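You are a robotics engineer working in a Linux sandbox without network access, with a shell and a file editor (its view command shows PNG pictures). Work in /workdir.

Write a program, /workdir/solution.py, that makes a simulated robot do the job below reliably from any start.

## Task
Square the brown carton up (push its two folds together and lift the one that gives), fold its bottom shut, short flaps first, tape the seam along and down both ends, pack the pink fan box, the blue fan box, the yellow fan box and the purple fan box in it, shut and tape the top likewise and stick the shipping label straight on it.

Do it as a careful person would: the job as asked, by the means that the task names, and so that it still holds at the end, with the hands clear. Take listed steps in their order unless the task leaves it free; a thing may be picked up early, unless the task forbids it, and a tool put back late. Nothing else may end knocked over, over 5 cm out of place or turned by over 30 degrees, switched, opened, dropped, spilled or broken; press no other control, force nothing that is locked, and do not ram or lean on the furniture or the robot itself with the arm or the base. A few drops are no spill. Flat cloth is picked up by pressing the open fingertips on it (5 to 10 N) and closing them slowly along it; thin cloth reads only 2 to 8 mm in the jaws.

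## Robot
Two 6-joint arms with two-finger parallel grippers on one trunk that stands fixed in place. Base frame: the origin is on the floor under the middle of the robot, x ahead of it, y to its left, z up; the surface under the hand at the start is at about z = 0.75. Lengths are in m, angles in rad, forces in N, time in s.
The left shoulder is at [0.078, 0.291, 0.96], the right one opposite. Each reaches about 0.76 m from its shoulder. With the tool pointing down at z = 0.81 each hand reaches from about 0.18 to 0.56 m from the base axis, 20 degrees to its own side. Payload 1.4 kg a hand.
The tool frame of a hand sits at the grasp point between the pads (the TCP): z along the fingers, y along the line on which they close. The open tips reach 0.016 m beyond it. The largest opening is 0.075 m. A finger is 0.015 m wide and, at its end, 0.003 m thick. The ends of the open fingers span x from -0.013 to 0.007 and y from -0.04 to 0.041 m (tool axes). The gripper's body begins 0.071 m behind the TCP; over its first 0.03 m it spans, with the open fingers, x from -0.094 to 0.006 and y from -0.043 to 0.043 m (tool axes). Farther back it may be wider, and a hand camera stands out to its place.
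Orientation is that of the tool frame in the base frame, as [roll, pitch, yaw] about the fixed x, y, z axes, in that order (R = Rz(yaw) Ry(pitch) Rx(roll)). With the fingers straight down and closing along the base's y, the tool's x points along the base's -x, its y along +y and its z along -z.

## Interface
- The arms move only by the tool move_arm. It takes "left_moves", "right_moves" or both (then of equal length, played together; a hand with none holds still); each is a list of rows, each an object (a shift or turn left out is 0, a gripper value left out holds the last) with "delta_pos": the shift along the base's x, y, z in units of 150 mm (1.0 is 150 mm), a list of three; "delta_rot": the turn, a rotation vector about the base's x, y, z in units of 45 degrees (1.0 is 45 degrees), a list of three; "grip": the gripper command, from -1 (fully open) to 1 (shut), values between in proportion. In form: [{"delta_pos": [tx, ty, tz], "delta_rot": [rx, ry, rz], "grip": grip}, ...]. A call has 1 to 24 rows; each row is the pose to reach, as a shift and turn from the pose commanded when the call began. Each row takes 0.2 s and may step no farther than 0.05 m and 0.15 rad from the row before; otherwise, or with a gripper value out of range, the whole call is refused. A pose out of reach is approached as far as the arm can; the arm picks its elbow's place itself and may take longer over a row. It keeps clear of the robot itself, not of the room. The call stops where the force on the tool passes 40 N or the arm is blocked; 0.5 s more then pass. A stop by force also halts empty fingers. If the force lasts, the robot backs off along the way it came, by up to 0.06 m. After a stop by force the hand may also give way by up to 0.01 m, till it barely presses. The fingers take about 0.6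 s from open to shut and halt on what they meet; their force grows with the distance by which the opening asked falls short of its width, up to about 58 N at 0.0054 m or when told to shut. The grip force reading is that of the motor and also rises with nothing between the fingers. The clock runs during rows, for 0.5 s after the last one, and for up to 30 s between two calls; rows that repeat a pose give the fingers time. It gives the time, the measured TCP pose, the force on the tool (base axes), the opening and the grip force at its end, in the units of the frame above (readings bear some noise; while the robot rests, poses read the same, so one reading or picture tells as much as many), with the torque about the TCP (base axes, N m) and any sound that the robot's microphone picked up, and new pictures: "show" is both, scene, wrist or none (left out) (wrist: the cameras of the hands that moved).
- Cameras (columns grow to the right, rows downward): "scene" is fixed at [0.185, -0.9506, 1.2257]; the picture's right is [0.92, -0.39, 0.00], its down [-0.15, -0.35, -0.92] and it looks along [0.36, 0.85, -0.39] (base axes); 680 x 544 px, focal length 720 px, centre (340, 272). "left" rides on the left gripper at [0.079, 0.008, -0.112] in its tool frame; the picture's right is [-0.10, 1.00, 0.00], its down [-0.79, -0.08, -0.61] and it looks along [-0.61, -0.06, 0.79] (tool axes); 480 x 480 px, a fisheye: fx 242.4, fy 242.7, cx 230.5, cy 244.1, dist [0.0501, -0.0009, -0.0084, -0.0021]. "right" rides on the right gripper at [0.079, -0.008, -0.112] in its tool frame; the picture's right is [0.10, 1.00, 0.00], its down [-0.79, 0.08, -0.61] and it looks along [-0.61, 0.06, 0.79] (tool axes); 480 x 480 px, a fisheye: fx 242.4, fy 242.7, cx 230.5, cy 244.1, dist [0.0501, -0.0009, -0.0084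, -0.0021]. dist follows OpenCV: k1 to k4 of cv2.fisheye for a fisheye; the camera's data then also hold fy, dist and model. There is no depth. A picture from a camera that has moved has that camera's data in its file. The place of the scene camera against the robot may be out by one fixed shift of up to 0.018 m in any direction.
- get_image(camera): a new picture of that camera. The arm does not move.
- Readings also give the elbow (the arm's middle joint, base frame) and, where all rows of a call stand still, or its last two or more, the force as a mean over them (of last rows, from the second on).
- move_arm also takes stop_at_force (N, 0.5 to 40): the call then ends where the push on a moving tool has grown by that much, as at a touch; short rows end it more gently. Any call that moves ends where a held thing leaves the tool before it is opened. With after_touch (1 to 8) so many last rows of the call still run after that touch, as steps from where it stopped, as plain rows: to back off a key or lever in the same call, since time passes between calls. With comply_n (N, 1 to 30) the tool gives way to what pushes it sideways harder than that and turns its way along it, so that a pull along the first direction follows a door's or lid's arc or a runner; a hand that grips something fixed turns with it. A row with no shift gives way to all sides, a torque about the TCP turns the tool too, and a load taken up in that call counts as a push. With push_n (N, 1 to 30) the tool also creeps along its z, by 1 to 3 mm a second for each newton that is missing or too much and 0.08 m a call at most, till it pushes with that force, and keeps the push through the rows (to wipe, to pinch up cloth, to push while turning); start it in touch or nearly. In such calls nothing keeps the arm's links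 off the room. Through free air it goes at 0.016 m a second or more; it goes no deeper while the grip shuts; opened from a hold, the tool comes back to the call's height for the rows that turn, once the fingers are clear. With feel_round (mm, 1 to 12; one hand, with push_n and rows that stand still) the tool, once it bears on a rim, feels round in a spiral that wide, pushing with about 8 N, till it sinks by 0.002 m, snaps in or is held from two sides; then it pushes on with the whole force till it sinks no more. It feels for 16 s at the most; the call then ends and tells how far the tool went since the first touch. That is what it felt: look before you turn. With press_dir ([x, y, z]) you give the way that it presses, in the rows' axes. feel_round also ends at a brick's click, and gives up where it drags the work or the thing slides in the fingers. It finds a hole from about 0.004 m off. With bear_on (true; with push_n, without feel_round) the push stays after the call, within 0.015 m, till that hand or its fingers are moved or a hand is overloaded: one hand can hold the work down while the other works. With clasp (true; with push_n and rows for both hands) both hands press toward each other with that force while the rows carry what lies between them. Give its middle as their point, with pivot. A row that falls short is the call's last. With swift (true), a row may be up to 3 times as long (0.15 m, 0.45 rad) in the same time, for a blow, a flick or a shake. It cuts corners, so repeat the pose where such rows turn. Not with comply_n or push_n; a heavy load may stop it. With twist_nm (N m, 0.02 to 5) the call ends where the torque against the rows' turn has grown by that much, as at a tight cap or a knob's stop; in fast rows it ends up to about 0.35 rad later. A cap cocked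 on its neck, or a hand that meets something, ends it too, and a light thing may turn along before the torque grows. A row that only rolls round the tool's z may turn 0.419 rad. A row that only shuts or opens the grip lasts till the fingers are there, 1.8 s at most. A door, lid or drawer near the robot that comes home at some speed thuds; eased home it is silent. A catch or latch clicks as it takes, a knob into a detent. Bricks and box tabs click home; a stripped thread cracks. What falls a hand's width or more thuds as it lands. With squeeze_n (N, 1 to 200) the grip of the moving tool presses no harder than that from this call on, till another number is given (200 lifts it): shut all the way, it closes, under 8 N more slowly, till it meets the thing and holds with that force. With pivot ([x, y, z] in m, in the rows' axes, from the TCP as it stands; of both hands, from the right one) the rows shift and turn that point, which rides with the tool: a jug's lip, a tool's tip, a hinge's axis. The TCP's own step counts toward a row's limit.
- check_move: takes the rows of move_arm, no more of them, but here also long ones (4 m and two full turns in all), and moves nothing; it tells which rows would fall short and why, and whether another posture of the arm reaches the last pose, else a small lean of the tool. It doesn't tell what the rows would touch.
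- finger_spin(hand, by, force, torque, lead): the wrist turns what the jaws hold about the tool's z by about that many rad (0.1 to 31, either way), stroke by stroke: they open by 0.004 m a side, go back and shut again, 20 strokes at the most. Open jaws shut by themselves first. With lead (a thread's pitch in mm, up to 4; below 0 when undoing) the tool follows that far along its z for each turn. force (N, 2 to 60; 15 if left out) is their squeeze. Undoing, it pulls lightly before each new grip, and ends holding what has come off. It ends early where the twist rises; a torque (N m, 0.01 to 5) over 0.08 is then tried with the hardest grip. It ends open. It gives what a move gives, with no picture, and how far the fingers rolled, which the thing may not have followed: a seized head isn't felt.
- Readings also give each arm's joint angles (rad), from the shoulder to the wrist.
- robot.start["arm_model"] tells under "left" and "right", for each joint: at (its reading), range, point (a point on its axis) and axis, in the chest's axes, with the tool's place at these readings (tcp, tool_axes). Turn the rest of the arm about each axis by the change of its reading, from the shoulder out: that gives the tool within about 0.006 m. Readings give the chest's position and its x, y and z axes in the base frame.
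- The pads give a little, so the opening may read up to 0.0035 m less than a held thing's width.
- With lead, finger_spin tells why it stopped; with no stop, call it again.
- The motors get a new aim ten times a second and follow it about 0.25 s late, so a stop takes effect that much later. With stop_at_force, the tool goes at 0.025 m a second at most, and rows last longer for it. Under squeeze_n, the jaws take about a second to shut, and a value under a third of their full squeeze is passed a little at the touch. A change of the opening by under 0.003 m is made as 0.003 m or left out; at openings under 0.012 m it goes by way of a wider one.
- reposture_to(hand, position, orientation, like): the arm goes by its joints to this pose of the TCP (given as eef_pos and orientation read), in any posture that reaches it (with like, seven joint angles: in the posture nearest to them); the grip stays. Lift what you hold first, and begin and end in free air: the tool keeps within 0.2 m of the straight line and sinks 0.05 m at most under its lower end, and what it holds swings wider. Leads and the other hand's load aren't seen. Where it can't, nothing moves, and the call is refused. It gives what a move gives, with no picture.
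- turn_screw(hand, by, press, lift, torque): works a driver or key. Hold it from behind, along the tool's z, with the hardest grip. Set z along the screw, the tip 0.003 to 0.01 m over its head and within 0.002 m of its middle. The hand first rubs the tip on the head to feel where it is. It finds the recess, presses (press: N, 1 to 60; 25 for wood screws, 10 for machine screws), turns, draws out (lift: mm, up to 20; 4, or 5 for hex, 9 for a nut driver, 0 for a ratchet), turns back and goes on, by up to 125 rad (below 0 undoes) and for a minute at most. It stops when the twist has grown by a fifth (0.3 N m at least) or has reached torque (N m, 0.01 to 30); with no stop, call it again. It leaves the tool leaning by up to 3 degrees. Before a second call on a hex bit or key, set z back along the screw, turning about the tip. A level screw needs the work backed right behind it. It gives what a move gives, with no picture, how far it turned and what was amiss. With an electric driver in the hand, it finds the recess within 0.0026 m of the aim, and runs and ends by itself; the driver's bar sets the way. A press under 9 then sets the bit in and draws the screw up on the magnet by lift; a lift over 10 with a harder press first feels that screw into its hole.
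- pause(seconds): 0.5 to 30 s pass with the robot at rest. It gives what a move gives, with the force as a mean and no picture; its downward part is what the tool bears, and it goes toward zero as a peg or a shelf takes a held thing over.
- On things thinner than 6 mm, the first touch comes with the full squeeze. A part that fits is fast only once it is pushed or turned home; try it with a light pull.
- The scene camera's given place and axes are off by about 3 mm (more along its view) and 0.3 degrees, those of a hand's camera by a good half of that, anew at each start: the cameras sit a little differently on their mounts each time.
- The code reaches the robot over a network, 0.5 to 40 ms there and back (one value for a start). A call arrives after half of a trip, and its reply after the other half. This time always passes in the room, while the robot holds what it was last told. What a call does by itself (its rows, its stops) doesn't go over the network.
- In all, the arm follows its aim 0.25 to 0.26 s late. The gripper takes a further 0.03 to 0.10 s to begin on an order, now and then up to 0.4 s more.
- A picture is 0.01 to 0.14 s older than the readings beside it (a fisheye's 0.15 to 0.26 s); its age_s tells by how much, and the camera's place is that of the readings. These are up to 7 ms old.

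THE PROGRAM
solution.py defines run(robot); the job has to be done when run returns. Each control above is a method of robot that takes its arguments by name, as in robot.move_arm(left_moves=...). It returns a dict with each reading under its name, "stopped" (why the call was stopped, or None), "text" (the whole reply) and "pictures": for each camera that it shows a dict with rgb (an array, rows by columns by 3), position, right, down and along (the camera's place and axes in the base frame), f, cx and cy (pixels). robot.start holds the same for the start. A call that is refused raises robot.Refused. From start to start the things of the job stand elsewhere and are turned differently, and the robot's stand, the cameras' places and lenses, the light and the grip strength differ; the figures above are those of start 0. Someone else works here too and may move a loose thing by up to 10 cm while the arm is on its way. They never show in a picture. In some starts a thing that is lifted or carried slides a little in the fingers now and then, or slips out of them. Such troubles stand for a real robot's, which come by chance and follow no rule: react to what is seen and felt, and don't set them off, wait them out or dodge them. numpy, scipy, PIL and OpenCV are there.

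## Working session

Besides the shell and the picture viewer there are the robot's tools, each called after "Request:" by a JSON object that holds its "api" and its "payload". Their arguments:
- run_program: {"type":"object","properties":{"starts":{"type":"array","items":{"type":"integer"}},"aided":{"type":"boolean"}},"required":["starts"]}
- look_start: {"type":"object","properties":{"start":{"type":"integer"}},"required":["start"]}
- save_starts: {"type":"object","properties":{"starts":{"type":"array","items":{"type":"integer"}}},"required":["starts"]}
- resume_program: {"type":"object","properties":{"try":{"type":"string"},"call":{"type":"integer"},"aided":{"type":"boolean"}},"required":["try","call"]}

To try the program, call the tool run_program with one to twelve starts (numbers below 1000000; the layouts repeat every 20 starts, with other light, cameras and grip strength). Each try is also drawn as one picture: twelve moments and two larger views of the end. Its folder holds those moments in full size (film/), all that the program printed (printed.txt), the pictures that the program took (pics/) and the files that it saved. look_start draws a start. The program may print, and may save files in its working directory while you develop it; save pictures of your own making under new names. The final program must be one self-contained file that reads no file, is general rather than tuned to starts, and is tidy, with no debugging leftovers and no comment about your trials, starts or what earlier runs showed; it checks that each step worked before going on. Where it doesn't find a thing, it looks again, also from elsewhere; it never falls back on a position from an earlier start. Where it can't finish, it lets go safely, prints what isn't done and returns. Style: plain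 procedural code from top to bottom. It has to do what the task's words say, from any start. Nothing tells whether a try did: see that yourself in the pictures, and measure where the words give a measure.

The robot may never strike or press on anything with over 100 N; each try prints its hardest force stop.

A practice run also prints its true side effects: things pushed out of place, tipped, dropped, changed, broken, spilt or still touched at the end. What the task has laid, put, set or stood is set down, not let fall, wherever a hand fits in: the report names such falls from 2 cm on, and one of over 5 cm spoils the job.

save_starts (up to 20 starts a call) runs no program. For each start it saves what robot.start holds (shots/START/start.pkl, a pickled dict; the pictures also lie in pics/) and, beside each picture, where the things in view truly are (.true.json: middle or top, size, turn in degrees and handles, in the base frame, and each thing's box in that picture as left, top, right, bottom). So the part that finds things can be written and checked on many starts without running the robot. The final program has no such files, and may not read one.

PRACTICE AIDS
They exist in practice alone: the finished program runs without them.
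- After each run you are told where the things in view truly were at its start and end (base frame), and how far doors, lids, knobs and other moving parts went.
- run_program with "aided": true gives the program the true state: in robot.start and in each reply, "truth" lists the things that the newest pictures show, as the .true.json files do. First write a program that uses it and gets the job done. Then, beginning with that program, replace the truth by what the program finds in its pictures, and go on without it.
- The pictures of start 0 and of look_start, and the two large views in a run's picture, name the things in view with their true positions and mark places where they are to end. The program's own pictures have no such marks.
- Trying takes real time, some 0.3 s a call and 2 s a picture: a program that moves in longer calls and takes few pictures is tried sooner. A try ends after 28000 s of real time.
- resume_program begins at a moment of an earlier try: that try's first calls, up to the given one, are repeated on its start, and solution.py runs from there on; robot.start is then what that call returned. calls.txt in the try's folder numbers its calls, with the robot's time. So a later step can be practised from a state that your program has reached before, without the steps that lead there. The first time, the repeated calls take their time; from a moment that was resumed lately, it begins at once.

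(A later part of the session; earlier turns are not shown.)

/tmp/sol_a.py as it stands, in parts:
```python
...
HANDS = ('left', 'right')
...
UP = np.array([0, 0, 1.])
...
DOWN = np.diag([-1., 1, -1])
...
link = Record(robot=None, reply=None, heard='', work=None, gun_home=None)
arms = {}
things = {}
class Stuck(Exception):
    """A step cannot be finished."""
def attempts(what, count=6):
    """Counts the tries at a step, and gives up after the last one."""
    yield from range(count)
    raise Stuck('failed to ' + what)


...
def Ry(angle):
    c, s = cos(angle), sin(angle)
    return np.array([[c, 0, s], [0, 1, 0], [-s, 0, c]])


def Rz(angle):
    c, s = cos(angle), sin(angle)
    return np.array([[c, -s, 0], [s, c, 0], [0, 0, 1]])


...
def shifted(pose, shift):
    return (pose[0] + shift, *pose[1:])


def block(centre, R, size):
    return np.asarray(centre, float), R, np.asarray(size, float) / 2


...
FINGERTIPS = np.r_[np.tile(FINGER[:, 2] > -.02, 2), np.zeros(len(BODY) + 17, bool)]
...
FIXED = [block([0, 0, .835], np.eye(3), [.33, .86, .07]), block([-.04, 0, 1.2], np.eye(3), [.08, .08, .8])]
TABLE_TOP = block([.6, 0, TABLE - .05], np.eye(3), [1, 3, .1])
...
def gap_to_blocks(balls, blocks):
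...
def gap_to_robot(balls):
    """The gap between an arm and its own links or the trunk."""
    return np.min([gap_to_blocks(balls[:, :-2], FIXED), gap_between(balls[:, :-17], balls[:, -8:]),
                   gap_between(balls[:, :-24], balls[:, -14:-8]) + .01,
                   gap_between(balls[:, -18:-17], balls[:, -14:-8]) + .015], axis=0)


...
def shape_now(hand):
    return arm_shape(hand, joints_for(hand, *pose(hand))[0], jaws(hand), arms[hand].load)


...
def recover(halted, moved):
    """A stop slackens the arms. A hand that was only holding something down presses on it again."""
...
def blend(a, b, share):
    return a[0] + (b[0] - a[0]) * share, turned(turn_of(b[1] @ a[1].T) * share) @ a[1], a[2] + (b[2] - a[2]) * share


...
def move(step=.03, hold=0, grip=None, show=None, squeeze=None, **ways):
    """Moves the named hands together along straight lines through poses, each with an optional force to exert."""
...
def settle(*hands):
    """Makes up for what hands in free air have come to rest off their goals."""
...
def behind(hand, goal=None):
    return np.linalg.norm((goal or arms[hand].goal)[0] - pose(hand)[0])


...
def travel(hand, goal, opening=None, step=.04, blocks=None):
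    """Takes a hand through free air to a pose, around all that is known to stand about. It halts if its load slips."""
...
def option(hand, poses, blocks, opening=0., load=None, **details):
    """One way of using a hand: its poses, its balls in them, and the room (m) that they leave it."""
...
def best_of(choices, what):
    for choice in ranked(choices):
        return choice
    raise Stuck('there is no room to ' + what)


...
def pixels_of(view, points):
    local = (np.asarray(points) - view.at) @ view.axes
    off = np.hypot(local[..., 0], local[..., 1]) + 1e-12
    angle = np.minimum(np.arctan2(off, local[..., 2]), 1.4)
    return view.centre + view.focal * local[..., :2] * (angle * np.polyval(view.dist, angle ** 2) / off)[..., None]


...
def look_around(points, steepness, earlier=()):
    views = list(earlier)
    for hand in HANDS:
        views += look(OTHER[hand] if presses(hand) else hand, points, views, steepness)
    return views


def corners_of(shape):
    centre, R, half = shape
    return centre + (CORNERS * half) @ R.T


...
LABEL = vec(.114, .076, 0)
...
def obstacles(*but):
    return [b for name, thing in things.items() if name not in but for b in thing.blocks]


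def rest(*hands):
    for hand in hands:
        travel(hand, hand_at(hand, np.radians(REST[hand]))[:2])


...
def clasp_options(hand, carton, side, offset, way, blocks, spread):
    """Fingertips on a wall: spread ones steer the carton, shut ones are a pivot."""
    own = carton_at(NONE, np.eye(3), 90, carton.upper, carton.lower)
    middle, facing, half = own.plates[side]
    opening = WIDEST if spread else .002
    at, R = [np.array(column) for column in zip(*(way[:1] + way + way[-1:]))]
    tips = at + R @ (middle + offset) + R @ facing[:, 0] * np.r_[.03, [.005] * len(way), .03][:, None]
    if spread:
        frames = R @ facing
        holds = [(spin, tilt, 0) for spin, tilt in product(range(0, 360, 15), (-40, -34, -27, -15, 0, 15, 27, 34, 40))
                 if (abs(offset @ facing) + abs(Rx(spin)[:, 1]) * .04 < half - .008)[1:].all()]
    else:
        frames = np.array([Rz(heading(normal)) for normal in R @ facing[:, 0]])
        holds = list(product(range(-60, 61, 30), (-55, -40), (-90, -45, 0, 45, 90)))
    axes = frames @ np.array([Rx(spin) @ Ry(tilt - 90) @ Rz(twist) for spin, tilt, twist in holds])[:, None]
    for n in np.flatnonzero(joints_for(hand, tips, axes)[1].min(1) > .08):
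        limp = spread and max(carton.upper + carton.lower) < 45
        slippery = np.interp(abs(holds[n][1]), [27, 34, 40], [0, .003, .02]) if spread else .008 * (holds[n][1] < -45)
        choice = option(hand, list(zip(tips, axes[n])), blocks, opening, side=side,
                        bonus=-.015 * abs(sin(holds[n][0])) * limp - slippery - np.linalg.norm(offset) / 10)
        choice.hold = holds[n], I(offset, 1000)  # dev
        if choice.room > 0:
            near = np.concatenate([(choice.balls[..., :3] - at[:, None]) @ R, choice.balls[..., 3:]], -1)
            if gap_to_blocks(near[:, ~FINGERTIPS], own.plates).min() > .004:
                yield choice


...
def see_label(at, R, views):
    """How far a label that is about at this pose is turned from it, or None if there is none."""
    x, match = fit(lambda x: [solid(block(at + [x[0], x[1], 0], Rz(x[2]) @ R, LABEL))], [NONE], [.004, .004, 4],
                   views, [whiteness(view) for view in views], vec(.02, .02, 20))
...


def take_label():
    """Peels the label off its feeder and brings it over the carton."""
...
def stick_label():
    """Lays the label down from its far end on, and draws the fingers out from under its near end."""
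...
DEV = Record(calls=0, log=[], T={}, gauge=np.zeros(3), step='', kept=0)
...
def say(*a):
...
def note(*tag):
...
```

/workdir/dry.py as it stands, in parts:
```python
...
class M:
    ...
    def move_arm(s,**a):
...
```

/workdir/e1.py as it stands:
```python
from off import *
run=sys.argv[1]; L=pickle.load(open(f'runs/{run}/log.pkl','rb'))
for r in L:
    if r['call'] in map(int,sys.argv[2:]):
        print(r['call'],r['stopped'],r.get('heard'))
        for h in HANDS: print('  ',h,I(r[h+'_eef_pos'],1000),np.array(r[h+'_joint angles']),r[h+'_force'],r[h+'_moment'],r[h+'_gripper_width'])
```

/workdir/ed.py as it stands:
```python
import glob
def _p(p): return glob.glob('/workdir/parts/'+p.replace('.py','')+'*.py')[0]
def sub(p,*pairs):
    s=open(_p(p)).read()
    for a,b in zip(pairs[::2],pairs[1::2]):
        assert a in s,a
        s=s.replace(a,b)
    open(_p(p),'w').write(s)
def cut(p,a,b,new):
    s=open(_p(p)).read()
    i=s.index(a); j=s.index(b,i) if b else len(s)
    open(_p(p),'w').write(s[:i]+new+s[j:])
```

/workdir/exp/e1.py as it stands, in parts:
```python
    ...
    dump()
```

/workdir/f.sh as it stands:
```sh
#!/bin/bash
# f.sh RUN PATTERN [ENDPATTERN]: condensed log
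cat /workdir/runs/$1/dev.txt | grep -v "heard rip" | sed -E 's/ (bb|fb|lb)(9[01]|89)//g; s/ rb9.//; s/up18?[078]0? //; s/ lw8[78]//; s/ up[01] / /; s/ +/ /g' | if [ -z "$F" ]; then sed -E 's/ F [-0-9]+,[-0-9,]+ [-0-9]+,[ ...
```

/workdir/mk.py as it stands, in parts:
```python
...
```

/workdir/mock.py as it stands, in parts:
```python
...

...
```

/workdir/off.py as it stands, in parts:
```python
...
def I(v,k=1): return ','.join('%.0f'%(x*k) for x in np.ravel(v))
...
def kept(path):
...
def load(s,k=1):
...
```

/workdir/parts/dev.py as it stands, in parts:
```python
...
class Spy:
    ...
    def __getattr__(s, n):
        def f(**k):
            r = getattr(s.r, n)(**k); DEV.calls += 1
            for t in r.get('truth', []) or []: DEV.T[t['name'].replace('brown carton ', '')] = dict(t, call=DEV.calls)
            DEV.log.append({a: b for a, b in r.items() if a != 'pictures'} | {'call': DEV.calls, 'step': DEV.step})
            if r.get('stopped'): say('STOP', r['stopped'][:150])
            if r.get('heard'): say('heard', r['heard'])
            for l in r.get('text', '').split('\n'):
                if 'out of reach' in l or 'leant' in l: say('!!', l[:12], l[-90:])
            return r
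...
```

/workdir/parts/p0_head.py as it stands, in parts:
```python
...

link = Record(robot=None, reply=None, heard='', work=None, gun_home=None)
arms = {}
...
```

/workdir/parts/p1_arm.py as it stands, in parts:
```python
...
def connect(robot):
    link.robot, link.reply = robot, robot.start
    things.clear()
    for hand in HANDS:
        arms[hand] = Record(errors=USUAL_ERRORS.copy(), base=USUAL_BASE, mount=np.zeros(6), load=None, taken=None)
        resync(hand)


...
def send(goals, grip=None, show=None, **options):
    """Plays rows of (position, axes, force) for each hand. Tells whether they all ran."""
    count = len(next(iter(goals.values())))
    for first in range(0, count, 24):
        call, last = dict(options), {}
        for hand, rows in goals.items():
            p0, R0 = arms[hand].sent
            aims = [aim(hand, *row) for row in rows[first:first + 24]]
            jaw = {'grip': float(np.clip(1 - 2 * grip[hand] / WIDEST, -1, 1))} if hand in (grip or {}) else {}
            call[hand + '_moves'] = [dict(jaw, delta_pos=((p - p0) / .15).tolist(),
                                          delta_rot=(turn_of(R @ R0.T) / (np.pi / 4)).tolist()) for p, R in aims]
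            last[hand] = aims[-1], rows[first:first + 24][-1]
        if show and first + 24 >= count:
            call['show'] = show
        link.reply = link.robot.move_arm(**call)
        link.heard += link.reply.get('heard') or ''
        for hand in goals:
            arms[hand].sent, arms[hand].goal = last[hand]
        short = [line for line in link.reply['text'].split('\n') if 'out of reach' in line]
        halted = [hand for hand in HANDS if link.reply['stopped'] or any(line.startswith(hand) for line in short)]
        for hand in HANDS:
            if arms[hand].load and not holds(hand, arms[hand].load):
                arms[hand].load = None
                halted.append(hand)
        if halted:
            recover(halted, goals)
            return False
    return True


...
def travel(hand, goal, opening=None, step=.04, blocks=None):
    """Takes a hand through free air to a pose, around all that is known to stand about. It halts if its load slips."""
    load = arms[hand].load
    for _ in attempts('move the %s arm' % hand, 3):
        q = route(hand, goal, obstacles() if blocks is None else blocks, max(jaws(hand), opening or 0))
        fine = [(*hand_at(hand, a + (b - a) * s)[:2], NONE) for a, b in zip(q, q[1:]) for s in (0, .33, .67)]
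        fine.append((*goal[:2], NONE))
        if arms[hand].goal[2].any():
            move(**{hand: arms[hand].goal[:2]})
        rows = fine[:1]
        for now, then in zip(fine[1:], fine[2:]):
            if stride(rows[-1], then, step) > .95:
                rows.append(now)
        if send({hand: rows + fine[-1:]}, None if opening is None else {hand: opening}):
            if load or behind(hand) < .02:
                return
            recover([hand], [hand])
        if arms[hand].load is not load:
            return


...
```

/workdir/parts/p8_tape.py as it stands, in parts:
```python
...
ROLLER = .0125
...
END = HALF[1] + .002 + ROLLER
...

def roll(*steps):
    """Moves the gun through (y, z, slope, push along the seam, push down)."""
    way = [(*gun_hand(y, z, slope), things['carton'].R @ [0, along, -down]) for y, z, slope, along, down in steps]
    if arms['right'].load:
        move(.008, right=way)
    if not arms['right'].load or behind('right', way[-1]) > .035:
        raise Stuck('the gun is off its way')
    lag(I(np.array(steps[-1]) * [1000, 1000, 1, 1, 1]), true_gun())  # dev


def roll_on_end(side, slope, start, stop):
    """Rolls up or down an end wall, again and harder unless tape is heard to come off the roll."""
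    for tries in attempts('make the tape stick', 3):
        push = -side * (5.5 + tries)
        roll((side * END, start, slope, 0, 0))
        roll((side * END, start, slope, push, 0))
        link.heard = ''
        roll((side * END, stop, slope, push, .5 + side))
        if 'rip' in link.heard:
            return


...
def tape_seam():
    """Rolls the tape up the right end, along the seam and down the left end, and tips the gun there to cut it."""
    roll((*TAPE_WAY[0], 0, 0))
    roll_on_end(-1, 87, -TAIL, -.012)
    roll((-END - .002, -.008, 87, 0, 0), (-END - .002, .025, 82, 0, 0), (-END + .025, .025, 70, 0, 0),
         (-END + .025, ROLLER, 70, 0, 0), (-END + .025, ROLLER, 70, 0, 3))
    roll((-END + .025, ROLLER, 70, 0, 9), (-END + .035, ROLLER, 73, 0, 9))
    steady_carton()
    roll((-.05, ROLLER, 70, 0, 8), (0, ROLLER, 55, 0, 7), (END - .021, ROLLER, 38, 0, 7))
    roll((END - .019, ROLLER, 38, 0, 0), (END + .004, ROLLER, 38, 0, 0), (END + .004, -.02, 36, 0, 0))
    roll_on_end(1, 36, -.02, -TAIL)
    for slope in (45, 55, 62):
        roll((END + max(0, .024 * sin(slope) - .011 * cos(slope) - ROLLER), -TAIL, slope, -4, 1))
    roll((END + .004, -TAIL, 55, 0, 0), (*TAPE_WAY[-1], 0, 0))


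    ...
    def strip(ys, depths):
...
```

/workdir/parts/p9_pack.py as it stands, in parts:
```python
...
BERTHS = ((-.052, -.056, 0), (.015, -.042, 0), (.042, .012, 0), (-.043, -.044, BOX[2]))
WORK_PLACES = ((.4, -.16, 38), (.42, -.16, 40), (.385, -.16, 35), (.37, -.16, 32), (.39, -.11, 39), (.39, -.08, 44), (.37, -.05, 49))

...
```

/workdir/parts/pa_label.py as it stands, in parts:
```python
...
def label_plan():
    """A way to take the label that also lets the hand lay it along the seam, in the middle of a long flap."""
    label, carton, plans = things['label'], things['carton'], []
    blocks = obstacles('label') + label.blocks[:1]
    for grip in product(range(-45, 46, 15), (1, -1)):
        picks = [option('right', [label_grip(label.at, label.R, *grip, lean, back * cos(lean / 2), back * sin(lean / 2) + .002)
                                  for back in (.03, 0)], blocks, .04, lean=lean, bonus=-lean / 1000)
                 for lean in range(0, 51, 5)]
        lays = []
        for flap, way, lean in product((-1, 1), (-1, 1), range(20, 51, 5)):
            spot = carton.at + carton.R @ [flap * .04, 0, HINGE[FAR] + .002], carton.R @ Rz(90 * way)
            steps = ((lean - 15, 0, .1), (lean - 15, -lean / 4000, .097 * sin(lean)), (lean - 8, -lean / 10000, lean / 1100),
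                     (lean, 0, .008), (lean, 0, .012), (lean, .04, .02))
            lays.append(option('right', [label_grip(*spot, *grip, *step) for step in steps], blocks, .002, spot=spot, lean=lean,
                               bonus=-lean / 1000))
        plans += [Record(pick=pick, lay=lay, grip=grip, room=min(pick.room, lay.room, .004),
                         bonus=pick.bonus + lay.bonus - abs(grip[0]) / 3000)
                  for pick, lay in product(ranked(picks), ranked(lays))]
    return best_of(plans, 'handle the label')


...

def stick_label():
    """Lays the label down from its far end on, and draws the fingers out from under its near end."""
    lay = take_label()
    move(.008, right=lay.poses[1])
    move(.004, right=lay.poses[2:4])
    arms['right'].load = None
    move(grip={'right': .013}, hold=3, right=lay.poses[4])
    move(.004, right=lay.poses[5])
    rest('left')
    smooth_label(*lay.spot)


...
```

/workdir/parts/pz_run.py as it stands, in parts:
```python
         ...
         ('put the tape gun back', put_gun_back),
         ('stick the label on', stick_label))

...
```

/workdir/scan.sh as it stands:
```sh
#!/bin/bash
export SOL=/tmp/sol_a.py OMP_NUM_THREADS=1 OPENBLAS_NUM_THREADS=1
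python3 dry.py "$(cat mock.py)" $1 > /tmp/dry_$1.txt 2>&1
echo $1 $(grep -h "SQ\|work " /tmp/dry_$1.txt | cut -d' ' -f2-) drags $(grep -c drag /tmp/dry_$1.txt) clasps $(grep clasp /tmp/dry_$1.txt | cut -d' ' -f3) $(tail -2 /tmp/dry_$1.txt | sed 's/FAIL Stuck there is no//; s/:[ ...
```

```bash
cd /workdir; python3 - <<'E'
from ed import *
sub('p0',"link = Record(robot=None, reply=None, heard='', work=None, gun_home=None)","link = Record(robot=None, reply=None, rows_per_call=24, heard='', work=None, gun_home=None, label_spot=None)")
sub('p1',"""    count = len(next(iter(goals.values())))
    for first in range(0, count, 24):""","""    count, batch = len(next(iter(goals.values()))), link.rows_per_call
    for first in range(0, count, batch):""","first:first + 24","first:first + batch","first + 24 >= count","first + batch >= count",
"""        link.reply = link.robot.move_arm(**call)
""","""        try:
            link.reply = link.robot.move_arm(**call)
        except link.robot.Refused as refusal:
            print('A move was refused:', refusal)
            say('!! REFUSED', refusal)  # dev
            recover(list(goals), goals)
            return False
""",
"    link.robot, link.reply = robot, robot.start\n","    link.robot, link.reply, link.rows_per_call = robot, robot.start, 24\n",
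"""        if arms[hand].goal[2].any():
            move(**{hand: arms[hand].goal[:2]})
        rows = fine[:1]
""","""        rows = [blend(arms[hand].goal, fine[0], share) for share in (.2, .4, .6, .8) if arms[hand].goal[2].any()] + fine[:1]
""","attempts('move the %s arm' % hand, 3)","attempts('move the %s arm' % hand, 4)")
sub('p8',"def roll(*steps):","def roll(*steps, pace=.008):","move(.008, right=way)","move(pace, right=way)",
"(-END + .025, ROLLER, 70, 0, 3))","(-END + .025, ROLLER, 70, 0, 3), pace=.011)",
"""        roll((side * END, start, slope, 0, 0))
""","""        roll((side * END, start, slope, 0, 0))
        if behind('right') > .01:
            settle('right')
""")
sub('p9',"(.37, -.05, 49))","(.4, -.045, 50))")
sub('pa',"flap * .04,","flap * .044,")
cut('pa',"def stick_label():",None,'''def lay_label():
    """Lays the label down from its far end on, and draws the fingers out from under its near end."""
    lay = take_label()
    rest('left')
    move(.008, right=lay.poses[1])
    move(.004, right=lay.poses[2:4])
    arms['right'].load, link.label_spot, link.rows_per_call = None, lay.spot, 10
    move(grip={'right': .013}, hold=3, right=lay.poses[4])
    move(.004, right=lay.poses[5])


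def smooth_label():
    """Presses the whole label down with the fingertips, and looks whether it sits straight."""
    at, R = link.label_spot
    spots = [at + R @ [x, 0, 0] for x in np.linspace(.05, -.05, 9)]
    dabs = best_of((option('right', [(spot, R @ Ry(lean) @ Rz(turn) @ DOWN) for spot in spots], obstacles('carton'), .05,
                           bonus=-abs(lean) / 1000) for lean, turn in product((0, -10, 10, -20, 20), (0, 180))),
                   'smooth the label').poses
    travel('right', shifted(dabs[0], .03 * UP), opening=.015)
    settle('right')
    for opening in (.015, .05):
        move(grip={'right': opening}, hold=2, right=shifted(dabs[0], .015 * UP))
        for dab in dabs:
            move(.012, hold=1, right=[shifted(dab, .012 * UP), dab, (*dab, -12 * UP)])
            move(.02, right=shifted(dab, .012 * UP))
    move(right=shifted(dabs[-1], .05 * UP))
    askew = see_label(at, R, look_around(corners_of(block(at, R, LABEL)), 70))
    note('labelled')  # dev
    rest(*HANDS)
    if askew is None or abs(askew) > 8:
        raise Stuck('the label does not sit straight on the carton')
''')
sub('pz',"""         ('stick the label on', stick_label))""","""         ('lay the label on', lay_label),
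         ('smooth the label down', smooth_label))""")
sub('dev',"""            r = getattr(s.r, n)(**k); DEV.calls += 1
""","""            t0 = time.time(); r = getattr(s.r, n)(**k); DEV.calls += 1; t0 = time.time() - t0
            if t0 > 40:
                say('!! SLOW %.0f' % t0); DEV.slow = getattr(DEV, 'slow', 0) + t0
                if DEV.slow > 700: raise RuntimeError('slow')
""")
E
cat parts/p2_cam.py | sed -n 1,145p | grep -n "def \|show" ; F=1 W=170 ./f.sh 072_start162 "== 8" "== 9" | head -24
```

```text
12:def newest_view(hand):
26:def place_view(view):
38:def snap(*hands):
40:    move(show='wrist', **{hand: arms[hand].goal for hand in hands})
44:def pixels_of(view, points):
51:def lens_rays(view, pixels):
59:def shared_features(views):
88:def calibrate(views):
125:def level(spots, views):
135:    def rate(x):
#275 == 8 flip t=604
#275 turn 70 (0, 0.04)
#275 clasp 9 ((285, -40, 0), '0,0,0') ((-30, -40, -90), '0,0,0') 0.075
#282 [1] 0.5 5 4,2,-5 -0,-0,2 C 362,-162,886 y31/0 lb92 F 8,1,-1 -4,-2,2
#283 [1] 7.0 4 2,2,-5 -1,-0,2 C 361,-162,887 y31/0 F 12,4,-2 -7,-4,-0
#284 [2] 7.0 2 1,2,-12 -1,0,-2 C 360,-162,948 y31/1 up179 F 5,3,-1 -6,-3,-3
#285 [3, 4, 5, 6] 7.0 1 -3,1,-6 1,-1,0 C 368,-127,954 y0/86 up91 F -3,7,-1 -2,-6,0
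#286 [7] 7.0 0 0,-1,3 2,-2,3 C 370,-128,881 y-6/88 up91 F 4,7,2 -2,-8,-0
#295 seen 377,-122,875 y70 s89 90,90,90,90 0.95 C 370,-128,874 y-201/88 up90 F 0,0,-1 0,-0,1
#295 turn 70 (0, 0)
#295 clasp 16 ((195, -27, 0), '0,0,0') ((0, -40, -45), '0,0,0') 0.075
#299 [1] 0.5 2 -4,1,-1 1,-3,-1 C 372,-126,874 y-198/88 up90 F 1,1,-0 0,-3,0
#300 [1] 7.0 1 -4,2,-2 6,-3,2 C 374,-125,875 y-198/89 up90 F 2,9,1 -2,-9,-0
#301 [2] 7.0 2 -4,2,-9 1,-1,-3 C 371,-124,919 y-146/89 up89 F 3,7,-2 -2,-8,-1
#302 [3, 4, 5, 6] 7.0 3 -6,4,-5 8,-4,-1 C 361,-162,924 y-110/-0 up4 F 2,10,-1 -1,-8,-1
#303 [7] 7.0 2 -3,-1,12 7,-5,-1 C 364,-163,808 y-111/0 up2 F 1,7,1 -0,-8,-2
#312 seen 369,-160,803 y-110 s87 90,90,90,90 0.97 C 363,-163,802 y-111/0 F -0,-0,-1 1,0,-1
#316 top 152 0,0,1
#317 turn 46.0 (0, 0)
#317 clasp 12 ((315, -34, 0), '0,0,0') ((0, -40, -45), '0,0,0') 0.075
#318 STOP stopped in row 23 (left hand): the force on the tool passed its limit at 40 N (the readings are from after the stop); the commanded pose is now the me
#324 [1] 0.5 6 9,1,18 -1,-0,1 C 364,-162,802 y-111/0 F -1,3,6 -0,-2,-1
#325 [1] 7.0 3 8,-1,18 1,-1,2 C 364,-162,802 y-111/0 F 1,9,6 -1,-7,-0
#326 [2] 7.0 3 7,0,3 -6,2,-4 C 362,-162,840 y-114/4 up6 F 3,6,-1 -2,-5,-2
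```

```bash
cd /workdir; python3 e1.py 072_start162 317 318 319 320 321 322 323 324 | grep -v "   right"; cat > e7.py <<'E'
from off import *
run='072_start162'; L=pickle.load(open(f'runs/{run}/log.pkl','rb'))
K=kept(f'runs/{run}/k0312_carton.pkl')
for n,t in things.items():
    if hasattr(t,'place'): print(n,t.place)
for n,t in K['T'].items():
    if 'flap' not in n and 'wall' not in n: print(n,t.get('centre'),t.get('yaw'),t['call'])
print(things['table'].near,things['table'].left)
for r in L:
    if r['call'] in (318,319,320,321,324):
        link.reply=r; B=shape_now('left')[0]
        print(r['call'],{n:(I(gap_to_blocks(B,t.blocks),1000),int(gap_to_blocks(B[:,None],t.blocks).argmin()-len(B))) for n,t in list(things.items())+[('top',Record(blocks=[TABLE_TOP]))] if gap_to_blocks(B,t.blocks)<.08},'plat',I(gap_to_blocks(B[:-2],FIXED),1000),gap_to_blocks(B[:-2,None],FIXED).argmin()-len(B),I(gap_to_robot(B[None]),1000))
print([r['text'] for r in L if r['call']==318][0][:900])
E
python3 e7.py
```

```text
317 None None
   left 232,497,993 [-0.885 -0.447  0.     2.194  0.777  1.525  0.014] [0.8, 0.3, -0.1] [-0.02, 0.02, 0.03] 0.0748
318 stopped in row 23 (left hand): the force on the tool passed its limit at 40 N (the readings are from after the stop); the commanded pose is now the measured one None
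   left 423,-12,827 [ 0.37   0.85   0.     2.    -0.562  0.644  1.607] [2.2, 0.2, -0.9] [0.02, 0.02, 0.0] 0.0748
319 None None
   left 424,-12,826 [ 0.37   0.852  0.     2.    -0.562  0.644  1.607] [-0.1, -0.3, 0.1] [0.0, 0.01, 0.02] 0.0748
320 None None
   left 414,-32,831 [ 0.415  0.883  0.     1.972 -0.618  0.606  1.679] [-3.1, 3.5, 5.7] [0.67, -0.1, 0.17] 0.0745
321 None None
   left 414,-32,831 [ 0.415  0.885  0.     1.972 -0.618  0.604  1.679] [-0.5, 3.1, 3.9] [0.49, -0.11, 0.04] 0.0745
322 None None
   left 414,-32,831 [ 0.415  0.885  0.     1.972 -0.618  0.604  1.679] [-0.5, 3.2, 5.3] [0.59, -0.12, 0.04] 0.0745
323 None None
   left 414,-32,831 [ 0.415  0.885  0.     1.972 -0.618  0.604  1.679] [-0.6, 3.4, 5.3] [0.6, -0.06, 0.12] 0.0745
324 None None
   left 402,-57,832 [ 0.48   0.895  0.     1.972 -0.682  0.644  1.747] [-0.8, 3.2, 5.9] [0.7, -0.08, 0.13] 0.0745
blue [ 0.341  0.221 24.915]
yellow [  0.509   0.217 -55.584]
purple [  0.61    0.212 -82.773]
label [ 0.591 -0.28   6.   ]
pink [ 0.423  0.151 29.066]
gun [ 0.22  -0.599 31.387]Traceback (most recent call last):
  File "/workdir/e7.py", line 6, in <module>
    for n,t in K['T'].items():
               ~^^^^^
TypeError: 'types.SimpleNamespace' object is not subscriptable
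```

```bash
cd /workdir; sed -i "s/K\['T'\]/K.T/" e7.py; python3 e7.py | tail -n +7
```

```text
brown carton [0.335, -0.246, 0.802] 159.0 312
pink fan box [0.42, 0.148, 0.77] 27.0 312
inside None 159.0 312
blue fan box [0.339, 0.217, 0.77] 24.0 312
yellow fan box [0.508, 0.211, 0.77] -56.0 312
purple fan box [0.611, 0.207, 0.77] -84.0 312
shipping label [0.587, -0.285, 0.825] -85.0 312
red tape gun [0.285, -0.54, 0.779] 30.0 308
small white plug [0.363, -0.714, 0.754] 0.0 264
small purple plug [0.407, -0.714, 0.754] 0.0 264
carton leaflet [0.765, 0.049, 0.883] -90.0 36
small pink plug [0.275, -0.714, 0.754] 0.0 264
small black plug [0.319, -0.714, 0.754] 0.0 264
label feeder [0.613, -0.282, 0.787] -85.0 150
white test fan [0.548, -0.71, 0.804] -180.0 118
pink test fan [0.548, -0.786, 0.804] -180.0 118
purple test fan [0.548, -0.862, 0.804] -180.0 46
black test fan [0.548, -0.938, 0.804] -180.0 46
0.19000000000000003 0.3100000000000007
318 {'blue': ('78', -22), 'yellow': ('75', -23), 'carton': ('53', -65), 'pink': ('24', -29), 'top': ('5', -35)} plat 81 -3 81
319 {'blue': ('78', -22), 'yellow': ('75', -22), 'carton': ('52', -65), 'pink': ('25', -29), 'top': ('5', -35)} plat 81 -3 81
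320 {'carton': ('29', -47), 'pink': ('34', -23), 'top': ('5', -35)} plat 80 -3 80
321 {'carton': ('30', -47), 'pink': ('34', -23), 'top': ('4', -35)} plat 80 -3 80
324 {'carton': ('2', -47), 'pink': ('42', -23), 'top': ('5', -35)} plat 79 -3 79
t: 699.8
left_eef_pos: [0.4232, -0.0121, 0.827]
left_orientation: [-2.065, -0.587, -2.709]
left_force: [2.2, 0.2, -0.9]
left_moment: [0.02, 0.02, 0.0]
left_gripper_width: 0.0748
left_gripper_force: 0.0
left_joint angles: [0.37, 0.85, 0.0, 2.0, -0.562, 0.644, 1.607]
left_elbow: [0.2631, 0.2209, 1.1341]
right_eef_pos: [0.3627, -0.165, 0.9713]
right_orientation: [3.14, 0.154, 3.134]
right_force: [0.0, -0.6, -1.1]
right_moment: [-0.02, 0.01, 0.0]
right_gripper_width: 0.002
right_gripper_force: 0.1
right_joint angles: [0.398, 0.25, 0.0, 1.562, 1.189, 1.63, 0.401]
right_elbow: [0.1378, -0.267, 1.216]
left joints allow a turn about the tool's z of: [3.665, -0.349]
chest position: [0.0, -0.0, 0.96]
chest axes: [[1.0, 0.0, 0.0], [0.0, 1.0, 0.0], [0.0, 0.0, 1.0]]
stops so far: 1, the hardest at 40 N
stopped in row 23 (left hand): the force on the tool passed its limit at 40 N (the readings are fro
```

```bash
cd /workdir; python3 - <<'E'
from ed import *
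sub('p6',"""            if gap_to_blocks(near[:, ~FINGERTIPS], own.plates).min() > .004:
""","""            choice.room = min(choice.room, gap_to_blocks(choice.balls[:, ~FINGERTIPS], [TABLE_TOP]).min() - .004)
            if gap_to_blocks(near[:, ~FINGERTIPS], own.plates).min() > .004:
""")
E
grep -n "label" mock.py dry.py | head; ./mk.py 15; cp solution.py /tmp/sol_a.py; timeout 560 sh -c 'echo 2 3 0 1 4 9 11 12 | xargs -P2 -n1 ./scan.sh'; grep -h TROUBLE /tmp/dry_{2,3,0,1,4,9,11,12}.txt | cut -c1-200
```

```text
mock.py:23:see_label=lambda *a:0
2 work 37,-16,32 -20,55,182,237,77 SQ 11 drags 0 clasps 21 30 #148 FAIL TypeError roll() got an unexpected keyword argument 'pace' seal tape_seam
3 work 40,-4,50 12,90,50,-66,-29 SQ 7 drags 0 clasps 9 18 #159 FAIL TypeError roll() got an unexpected keyword argument 'pace' seal tape_seam
0 work 40,-16,38 -23,67,52,118,38 SQ 8 drags 0 clasps 19 29 #148 FAIL TypeError roll() got an unexpected keyword argument 'pace' seal tape_seam
1 work 37,-16,32 -16,6,116,70,21 SQ 11 drags 0 clasps 32 30 #148 FAIL TypeError roll() got an unexpected keyword argument 'pace' seal tape_seam
4 work 40,-16,38 -10,24,180,101,-15 SQ 29 drags 0 clasps 39 #138 FAIL TypeError roll() got an unexpected keyword argument 'pace' seal tape_seam
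9 work 40,-16,38 64,26,115,237,-17 SQ 10 drags 0 clasps 15 36 #147 FAIL TypeError roll() got an unexpected keyword argument 'pace' seal tape_seam
11 work 40,-16,38 12,145,187,145,-19 SQ 8 drags 0 clasps 10 29 #136 FAIL TypeError roll() got an unexpected keyword argument 'pace' seal tape_seam
12 work 40,-16,38 22,43,-75,72,24 SQ 13 drags 0 clasps 24 27 #150 FAIL TypeError roll() got an unexpected keyword argument 'pace' seal tape_seam
```

```bash
cd /workdir; grep -n "roll" mock.py; sed -i 's/def roll(\*steps)/def roll(*steps, pace=0)/; s/def roll(\*s)/def roll(*s, pace=0)/' mock.py; (seq 0 19 | xargs -P2 -n1 ./scan.sh > /tmp/scan.txt 2>&1 &) ; F=1 W=190 ./f.sh 072_start169 "== 12" | grep -v "^#[0-9]* \(-1\|1[0-9][0-9],\|off\|fold\|0 100\)" | head -40; grep -h "again gun.*[0-9][0-9][0-9]\|thud" runs/06[5-9]*/dev.txt runs/07*/dev.txt | wc -l; grep -l thud runs/06[5-9]*/dev.txt runs/07*/dev.txt
```

```text
27:roll0=roll
28:def roll(*a): roll0(*a); link.heard='rip'
20
runs/069_start147/dev.txt
```

```bash
cd /workdir; pkill xargs; pkill -f dry.py; sed -i "s/def roll(\*a): roll0(\*a)/def roll(*a,**k): roll0(*a,**k)/" mock.py; (seq 0 19 | xargs -P2 -n1 ./scan.sh > /tmp/scan.txt 2>&1 &) ; grep -n "gun\|TROUB\|==\|STOP" runs/072_start169/dev.txt | cut -c1-170 | tail -32; for f in runs/06[5-9]*/dev.txt runs/07*/dev.txt; do awk -v f=${f:5:12} '/ == /{s=$4} /left the|slipped/{print f,s,$1,substr($0,30,60)}' $f; done
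```

```text
1:#0 == 0 survey t=0
2:#49 == 1 make_room t=134
4:#55 again gun 1 0.90 2,3,-1
5:#58 pick gun 1,-0,-0 -0,-0,-0 46
6:#65 down gun 268,-552,-8 1,-0,3 0,-0,-3
7:#69 again gun 1 0.90 -4,1,0
8:#69 == 2 square_up t=157
23:#100 == 3 ready_table t=220
24:#103 again gun 1 0.90 1,0,-0
25:#105 pick gun -1,-1,1 1,-0,1 56
26:#110 down gun 220,-600,30 2,-2,4 -0,0,-3
27:#114 again gun 1 0.89 0,-1,-0
28:#116 == 4 stand_up t=259
37:#135 == 5 short_bottom t=300
60:#182 == 6 fold_long_flaps t=392
80:#207 == 7 seal t=427
82:#219 again gun 1 0.87 -1,-3,1
83:#221 pick gun -0,-1,1 -1,-0,0 34
84:#225 STOP stopped in row 23 (right hand): the held thing left the tool; the commanded pose is now the measured one
85:#229 again gun 1 0.00 268,-72,-65
86:#231 again gun 2 0.38 209,-252,228
87:#233 again gun 3 0.44 217,-261,229
88:#235 again gun 4 0.53 218,-261,230
89:#235 TROUBLE there is no room to move the gun seal:1879 take_gun:1761 ready_gun:1740 parking_spot:1727
96:#258 again gun 1 0.88 -211,94,-119
97:#260 again gun 2 0.58 -21,-0,1
118:#294 TROUBLE there is no room to move the gun seal:1879 take_gun:1761 ready_gun:1740 parking_spot:1727
124:#315 again gun 1 0.72 -48,-35,-39
125:#317 again gun 2 0.53 2,1,3
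146:#350 TROUBLE there is no room to move the gun seal:1879 take_gun:1761 ready_gun:1740 parking_spot:1727
152:#371 again gun 1 0.80 -198,97,-124
153:#373 again gun 2 0.56 -1,-1,-1
065_start21/ pack_boxes #456 ight hand): the held thing left the tool; the commanded pose
065_start22/ short_bottom #171 eft hand): the held thing left the tool; the commanded pose 
066_start107 seal #446 ight hand): the held thing left the tool; the commanded pose
066_start108 pack_boxes #748 eft hand): the held thing left the tool; the commanded pose 
066_start110 seal #413 right hand): the held thing left the tool; the commanded pos
066_start113 pack_boxes #428 ight hand): the held thing left the tool; the commanded pose
066_start114 pack_boxes #455 left hand): the held thing left the tool; the commanded pose
066_start114 pack_boxes #470 eft hand): the held thing left the tool; the commanded pose 
066_start114 pack_boxes #685 left hand): the held thing left the tool; the commanded pose
066_start114 pack_boxes #720 ight hand): the held thing left the tool; the commanded pose
066_start119 make_room #81 ght hand): the held thing left the tool; the commanded pose 
068_start133 pack_boxes #444 ight hand): the held thing left the tool; the commanded pose
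068_start133 pack_boxes #490 eft hand): the held thing left the tool; the commanded pose 
068_start133 pack_boxes #505 eft hand): the held thing left the tool; the commanded pose 
068_start136 seal #208 ight hand): the held thing left the tool; the commanded pose
069_start120 make_room #58 ft hand): the held thing left the tool; the commanded pose i
069_start120 seal #468 ight hand): the held thing left the tool; the commanded pose
069_start147 seal #459 right hand): the held thing left the tool; the commanded pos
072_start169 seal #225 right hand): the held thing left the tool; the commanded pos
072_start171 pack_boxes #563 left hand): the held thing left the tool; the commanded pose
```

```bash
cd /workdir; cat > e7.py <<'E'
from off import *
for run,n in (('066_start107',446),('066_start110',413),('066_start119',81),('068_start136',208),('069_start120',468),('069_start147',459),('072_start169',225)):
    L=pickle.load(open(f'runs/{run}/log.pkl','rb')); o=[]
    for r in L:
        if r['call']==n: o.append('tcp '+I(r['right_eef_pos'],1000)+' '+r['stopped'][11:18])
        g=[t for t in r.get('truth') or [] if t['name']=='red tape gun']
        if g and r['call']>n+1: g=g[0]; o.append('c %s yaw %s tilt %s h %s z %s'%(I(g['centre'],1000),g['yaw'],g.get('tilt'),I(g['handles'][0],1000),I(g['foot_top_z'],1000))); break
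    T=[l.strip()[:70] for l in open(f'runs/{run}/dev.txt') if 'TROUBLE' in l and int(l.split()[0][1:])>n][:1]
    print(run[4:],*o,T)
E
python3 e7.py; ls runs/072_start169/pics | grep png | sed -n '55,80p' | tr '\n' ' '
```

```text
start107 tcp 267,-500,839 row 6 ( c 289,-473,779 yaw 33.0 tilt 0 h 220,-538,779 z 750,808 ['#901 TROUBLE the gun is off its way seal:1804 tape_seam:1753 roll:1730']
start110 tcp 542,-433,1064 row 13  c 503,-504,799 yaw 73.0 tilt 90 h 476,-594,782 z 686,913 ['#419 TROUBLE there is no room to move the gun seal:1803 take_gun:1716 ']
start119 tcp 519,-138,862 row 6 ( c 359,-526,779 yaw 10.0 tilt 0 h 270,-559,779 z 750,808 ['#354 TROUBLE failed to tape the left end of the seam seal:1806 check_t']
start136 tcp 330,-587,940 row 8 ( c 383,-589,779 yaw 38.0 tilt 0 h 321,-661,779 z 750,808 ['#214 TROUBLE there is no room to move the gun seal:1841 take_gun:1741 ']
start120 tcp 283,-647,865 row 6 ( c 305,-615,779 yaw 30.0 tilt 0 h 233,-677,779 z 750,808 ['#536 TROUBLE failed to tape the left end of the carton seal:1860 check']
start147 tcp 570,-352,1109 row 20  c 448,-719,799 yaw 61.0 tilt 90 h 402,-801,782 z 686,913 ['#479 TROUBLE failed to tape the left end of the carton seal:1860 check']
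start169 tcp 518,-303,1178 row 23  c 665,-473,802 yaw 122.0 tilt 50 h 724,-546,786 z 694,909 ['#235 TROUBLE there is no room to move the gun seal:1879 take_gun:1761 ']
290_left.png 292_right.png 293_left.png 294_left.png 295_left.png 296_left.png 298_left.png 299_right.png 301_right.png 331_right.png 333_right.png 335_right.png 337_right.png 348_left.png 350_right.png 352_left.png 354_right.png 355_left.png 356_left.png 357_left.png 358_left.png 359_right.png 361_right.png 389_right.png 392_right.png 394_right.png 
```

```bash
cd /workdir; rm -f pics/a.png; cat > e7.py <<'E'
from off import *
ims=[]
for run,n,c in (('066_start110',419,(.503,-.504,.79)),('069_start147',463,(.448,-.719,.79)),('072_start169',235,(.665,-.473,.79))):
    f=[f for f in sorted(glob.glob(f'runs/{run}/k*_gun.pkl')) if int(f.split('/k')[-1][:4])<=n+2][-1]; K=kept(f); print(f,len(K.views)); row=[]
    for v in (K.views*3)[:len(K.views)+2][-3:]:
        u=pixels_of(v,np.array([c]))[0]; u=np.clip(np.ravel(u)[:2],100,380).astype(int)
        row.append(cv2.resize(v.rgb[u[1]-100:u[1]+100,u[0]-100:u[0]+100],(360,360),interpolation=cv2.INTER_CUBIC))
    ims.append(np.hstack(row))
cv2.imwrite('pics/a.png',np.vstack(ims)[...,::-1])
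E
python3 e7.py; sed -n '/#459 /,/#480/p' runs/069_start147/dev.txt | cut -c1-150 | head; sed -n '/#479 /,$p' runs/069_start147/dev.txt | grep "gun\|TROUB" | cut -c1-150 | head -8
```

```text
runs/066_start110/k0419_gun.pkl 2
runs/069_start147/k0464_gun.pkl 2
runs/072_start169/k0235_gun.pkl 4
#459 STOP stopped in row 20 (right hand): the held thing left the tool; the commanded pose is now the measured one
#460 heard thud
#462 again gun 1 0.00 49,37,-31
#464 again gun 2 0.95 -233,-356,141
#472 seen 406,-157,887 y36 s88 90,90,90,90 0.88 C 400,-159,886 y36/0 up180  bb90 fb90 lb91 lw88 rb97 F -0,-0,0 -0,-1,-0
#473 tape seam 100
#475 tape left 62
#477 tape left 62
#479 tape left 62
#479 TROUBLE failed to tape the left end of the carton seal:1860 check_tape:1842
#479 TROUBLE failed to tape the left end of the carton seal:1860 check_tape:1842
```

View /workdir/pics/a.png

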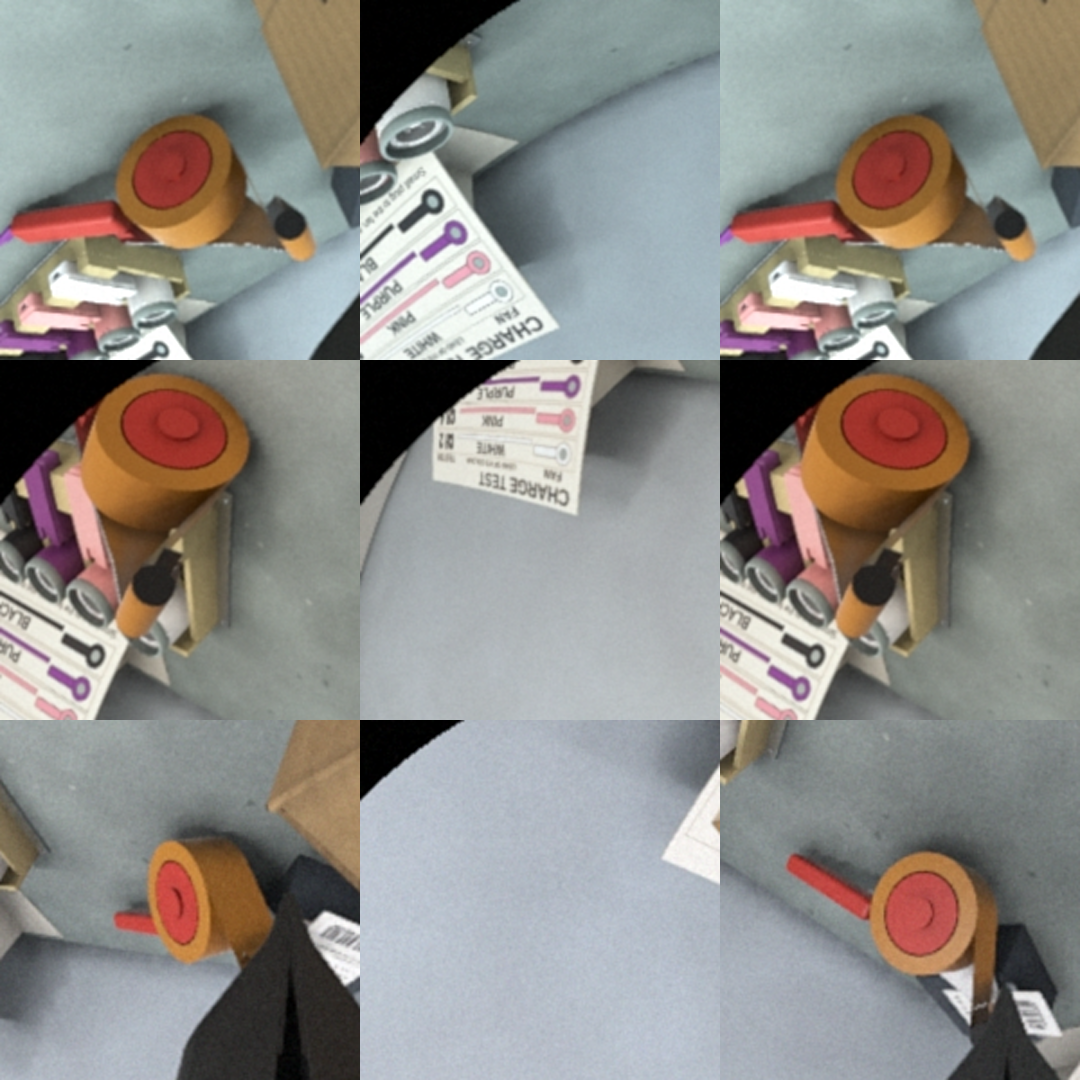

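```bash
cd /workdir; for i in $(seq 56); do pgrep -x xargs >/dev/null || break; sleep 10; done; sort -n /tmp/scan.txt | cut -c1-150; grep TROUBLE /tmp/dry_{?,1?}.txt | cut -c1-170
```

```text
0 work 40,-16,38 -23,67,52,118,38 SQ 8 drags 1 clasps 19 29 9 9 13 #505 END t=1090
1 work 37,-16,32 -16,6,116,70,21 SQ 11 drags 0 clasps 32 30 12 10 15 15 10 #498 END t=1072
2 work 37,-16,32 -20,55,182,237,77 SQ 11 drags 1 clasps 21 30 12 11 15 10 15 #524 END t=1118
3 work 40,-4,50 12,90,50,-66,-29 SQ 7 drags 0 clasps 9 18 20 8 #497 END t=1055
4 work 40,-16,38 -10,24,180,101,-15 SQ 29 drags 2 clasps 39 8 8 18 #497 END t=1052
5 work 42,-16,40 37,102,175,59,70 SQ 33 drags 4 clasps 28 8 8 29 #500 END t=1066
6 work 38,-16,35 13,92,69,108,-27 SQ 18 drags 0 clasps 23 31 12 13 12 9 #496 END t=1053
7 work 40,-16,38 -5,109,135,63,45 SQ 31 drags 1 clasps 29 8 9 15 5 #501 END t=1062
8 work 40,-16,38 23,92,198,188,65 SQ 16 drags 0 clasps 18 19 6 19 13 14 13 #507 END t=1095
9 work 40,-16,38 64,26,115,237,-17 SQ 10 drags 0 clasps 15 36 9 9 13 18 #508 END t=1089
10 work 40,-16,38 19,39,104,141,40 SQ 25 drags 2 clasps 36 8 19 15 18 13 #509 END t=1084
11 work 40,-16,38 12,145,187,145,-19 SQ 8 drags 0 clasps 10 29 9 8 18 #484 END t=1047
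12 work 40,-16,38 22,43,-75,72,24 SQ 13 drags 0 clasps 24 27 9 9 18 #490 END t=1075
13 work 40,-16,38 -20,81,-3,103,36 SQ 22 drags 1 clasps 30 29 9 8 18 #492 END t=1072
14 work 42,-16,40 4,89,146,65,-3 SQ 15 drags 3 clasps 32 7 11 21 #501 END t=1049
15 work 42,-16,40 -14,90,174,106,-16 SQ 30 drags 2 clasps 30 14 8 29 #497 END t=1060
16 work 37,-16,32 71,49,-12,77,-7 SQ 9 drags 0 clasps 14 9 11 10 2 10 #492 END t=1052
17 work 40,-16,38 21,146,143,17,-26 SQ 18 drags 1 clasps 37 8 9 18 18 #502 END t=1071
18 work 42,-16,40 30,127,26,102,8 SQ 30 drags 0 clasps 34 14 8 29 #469 END t=994
19 work 40,-16,38 -23,73,-81,73,19 SQ 11 drags 0 clasps 28 29 9 9 14 #488 END t=1059
```

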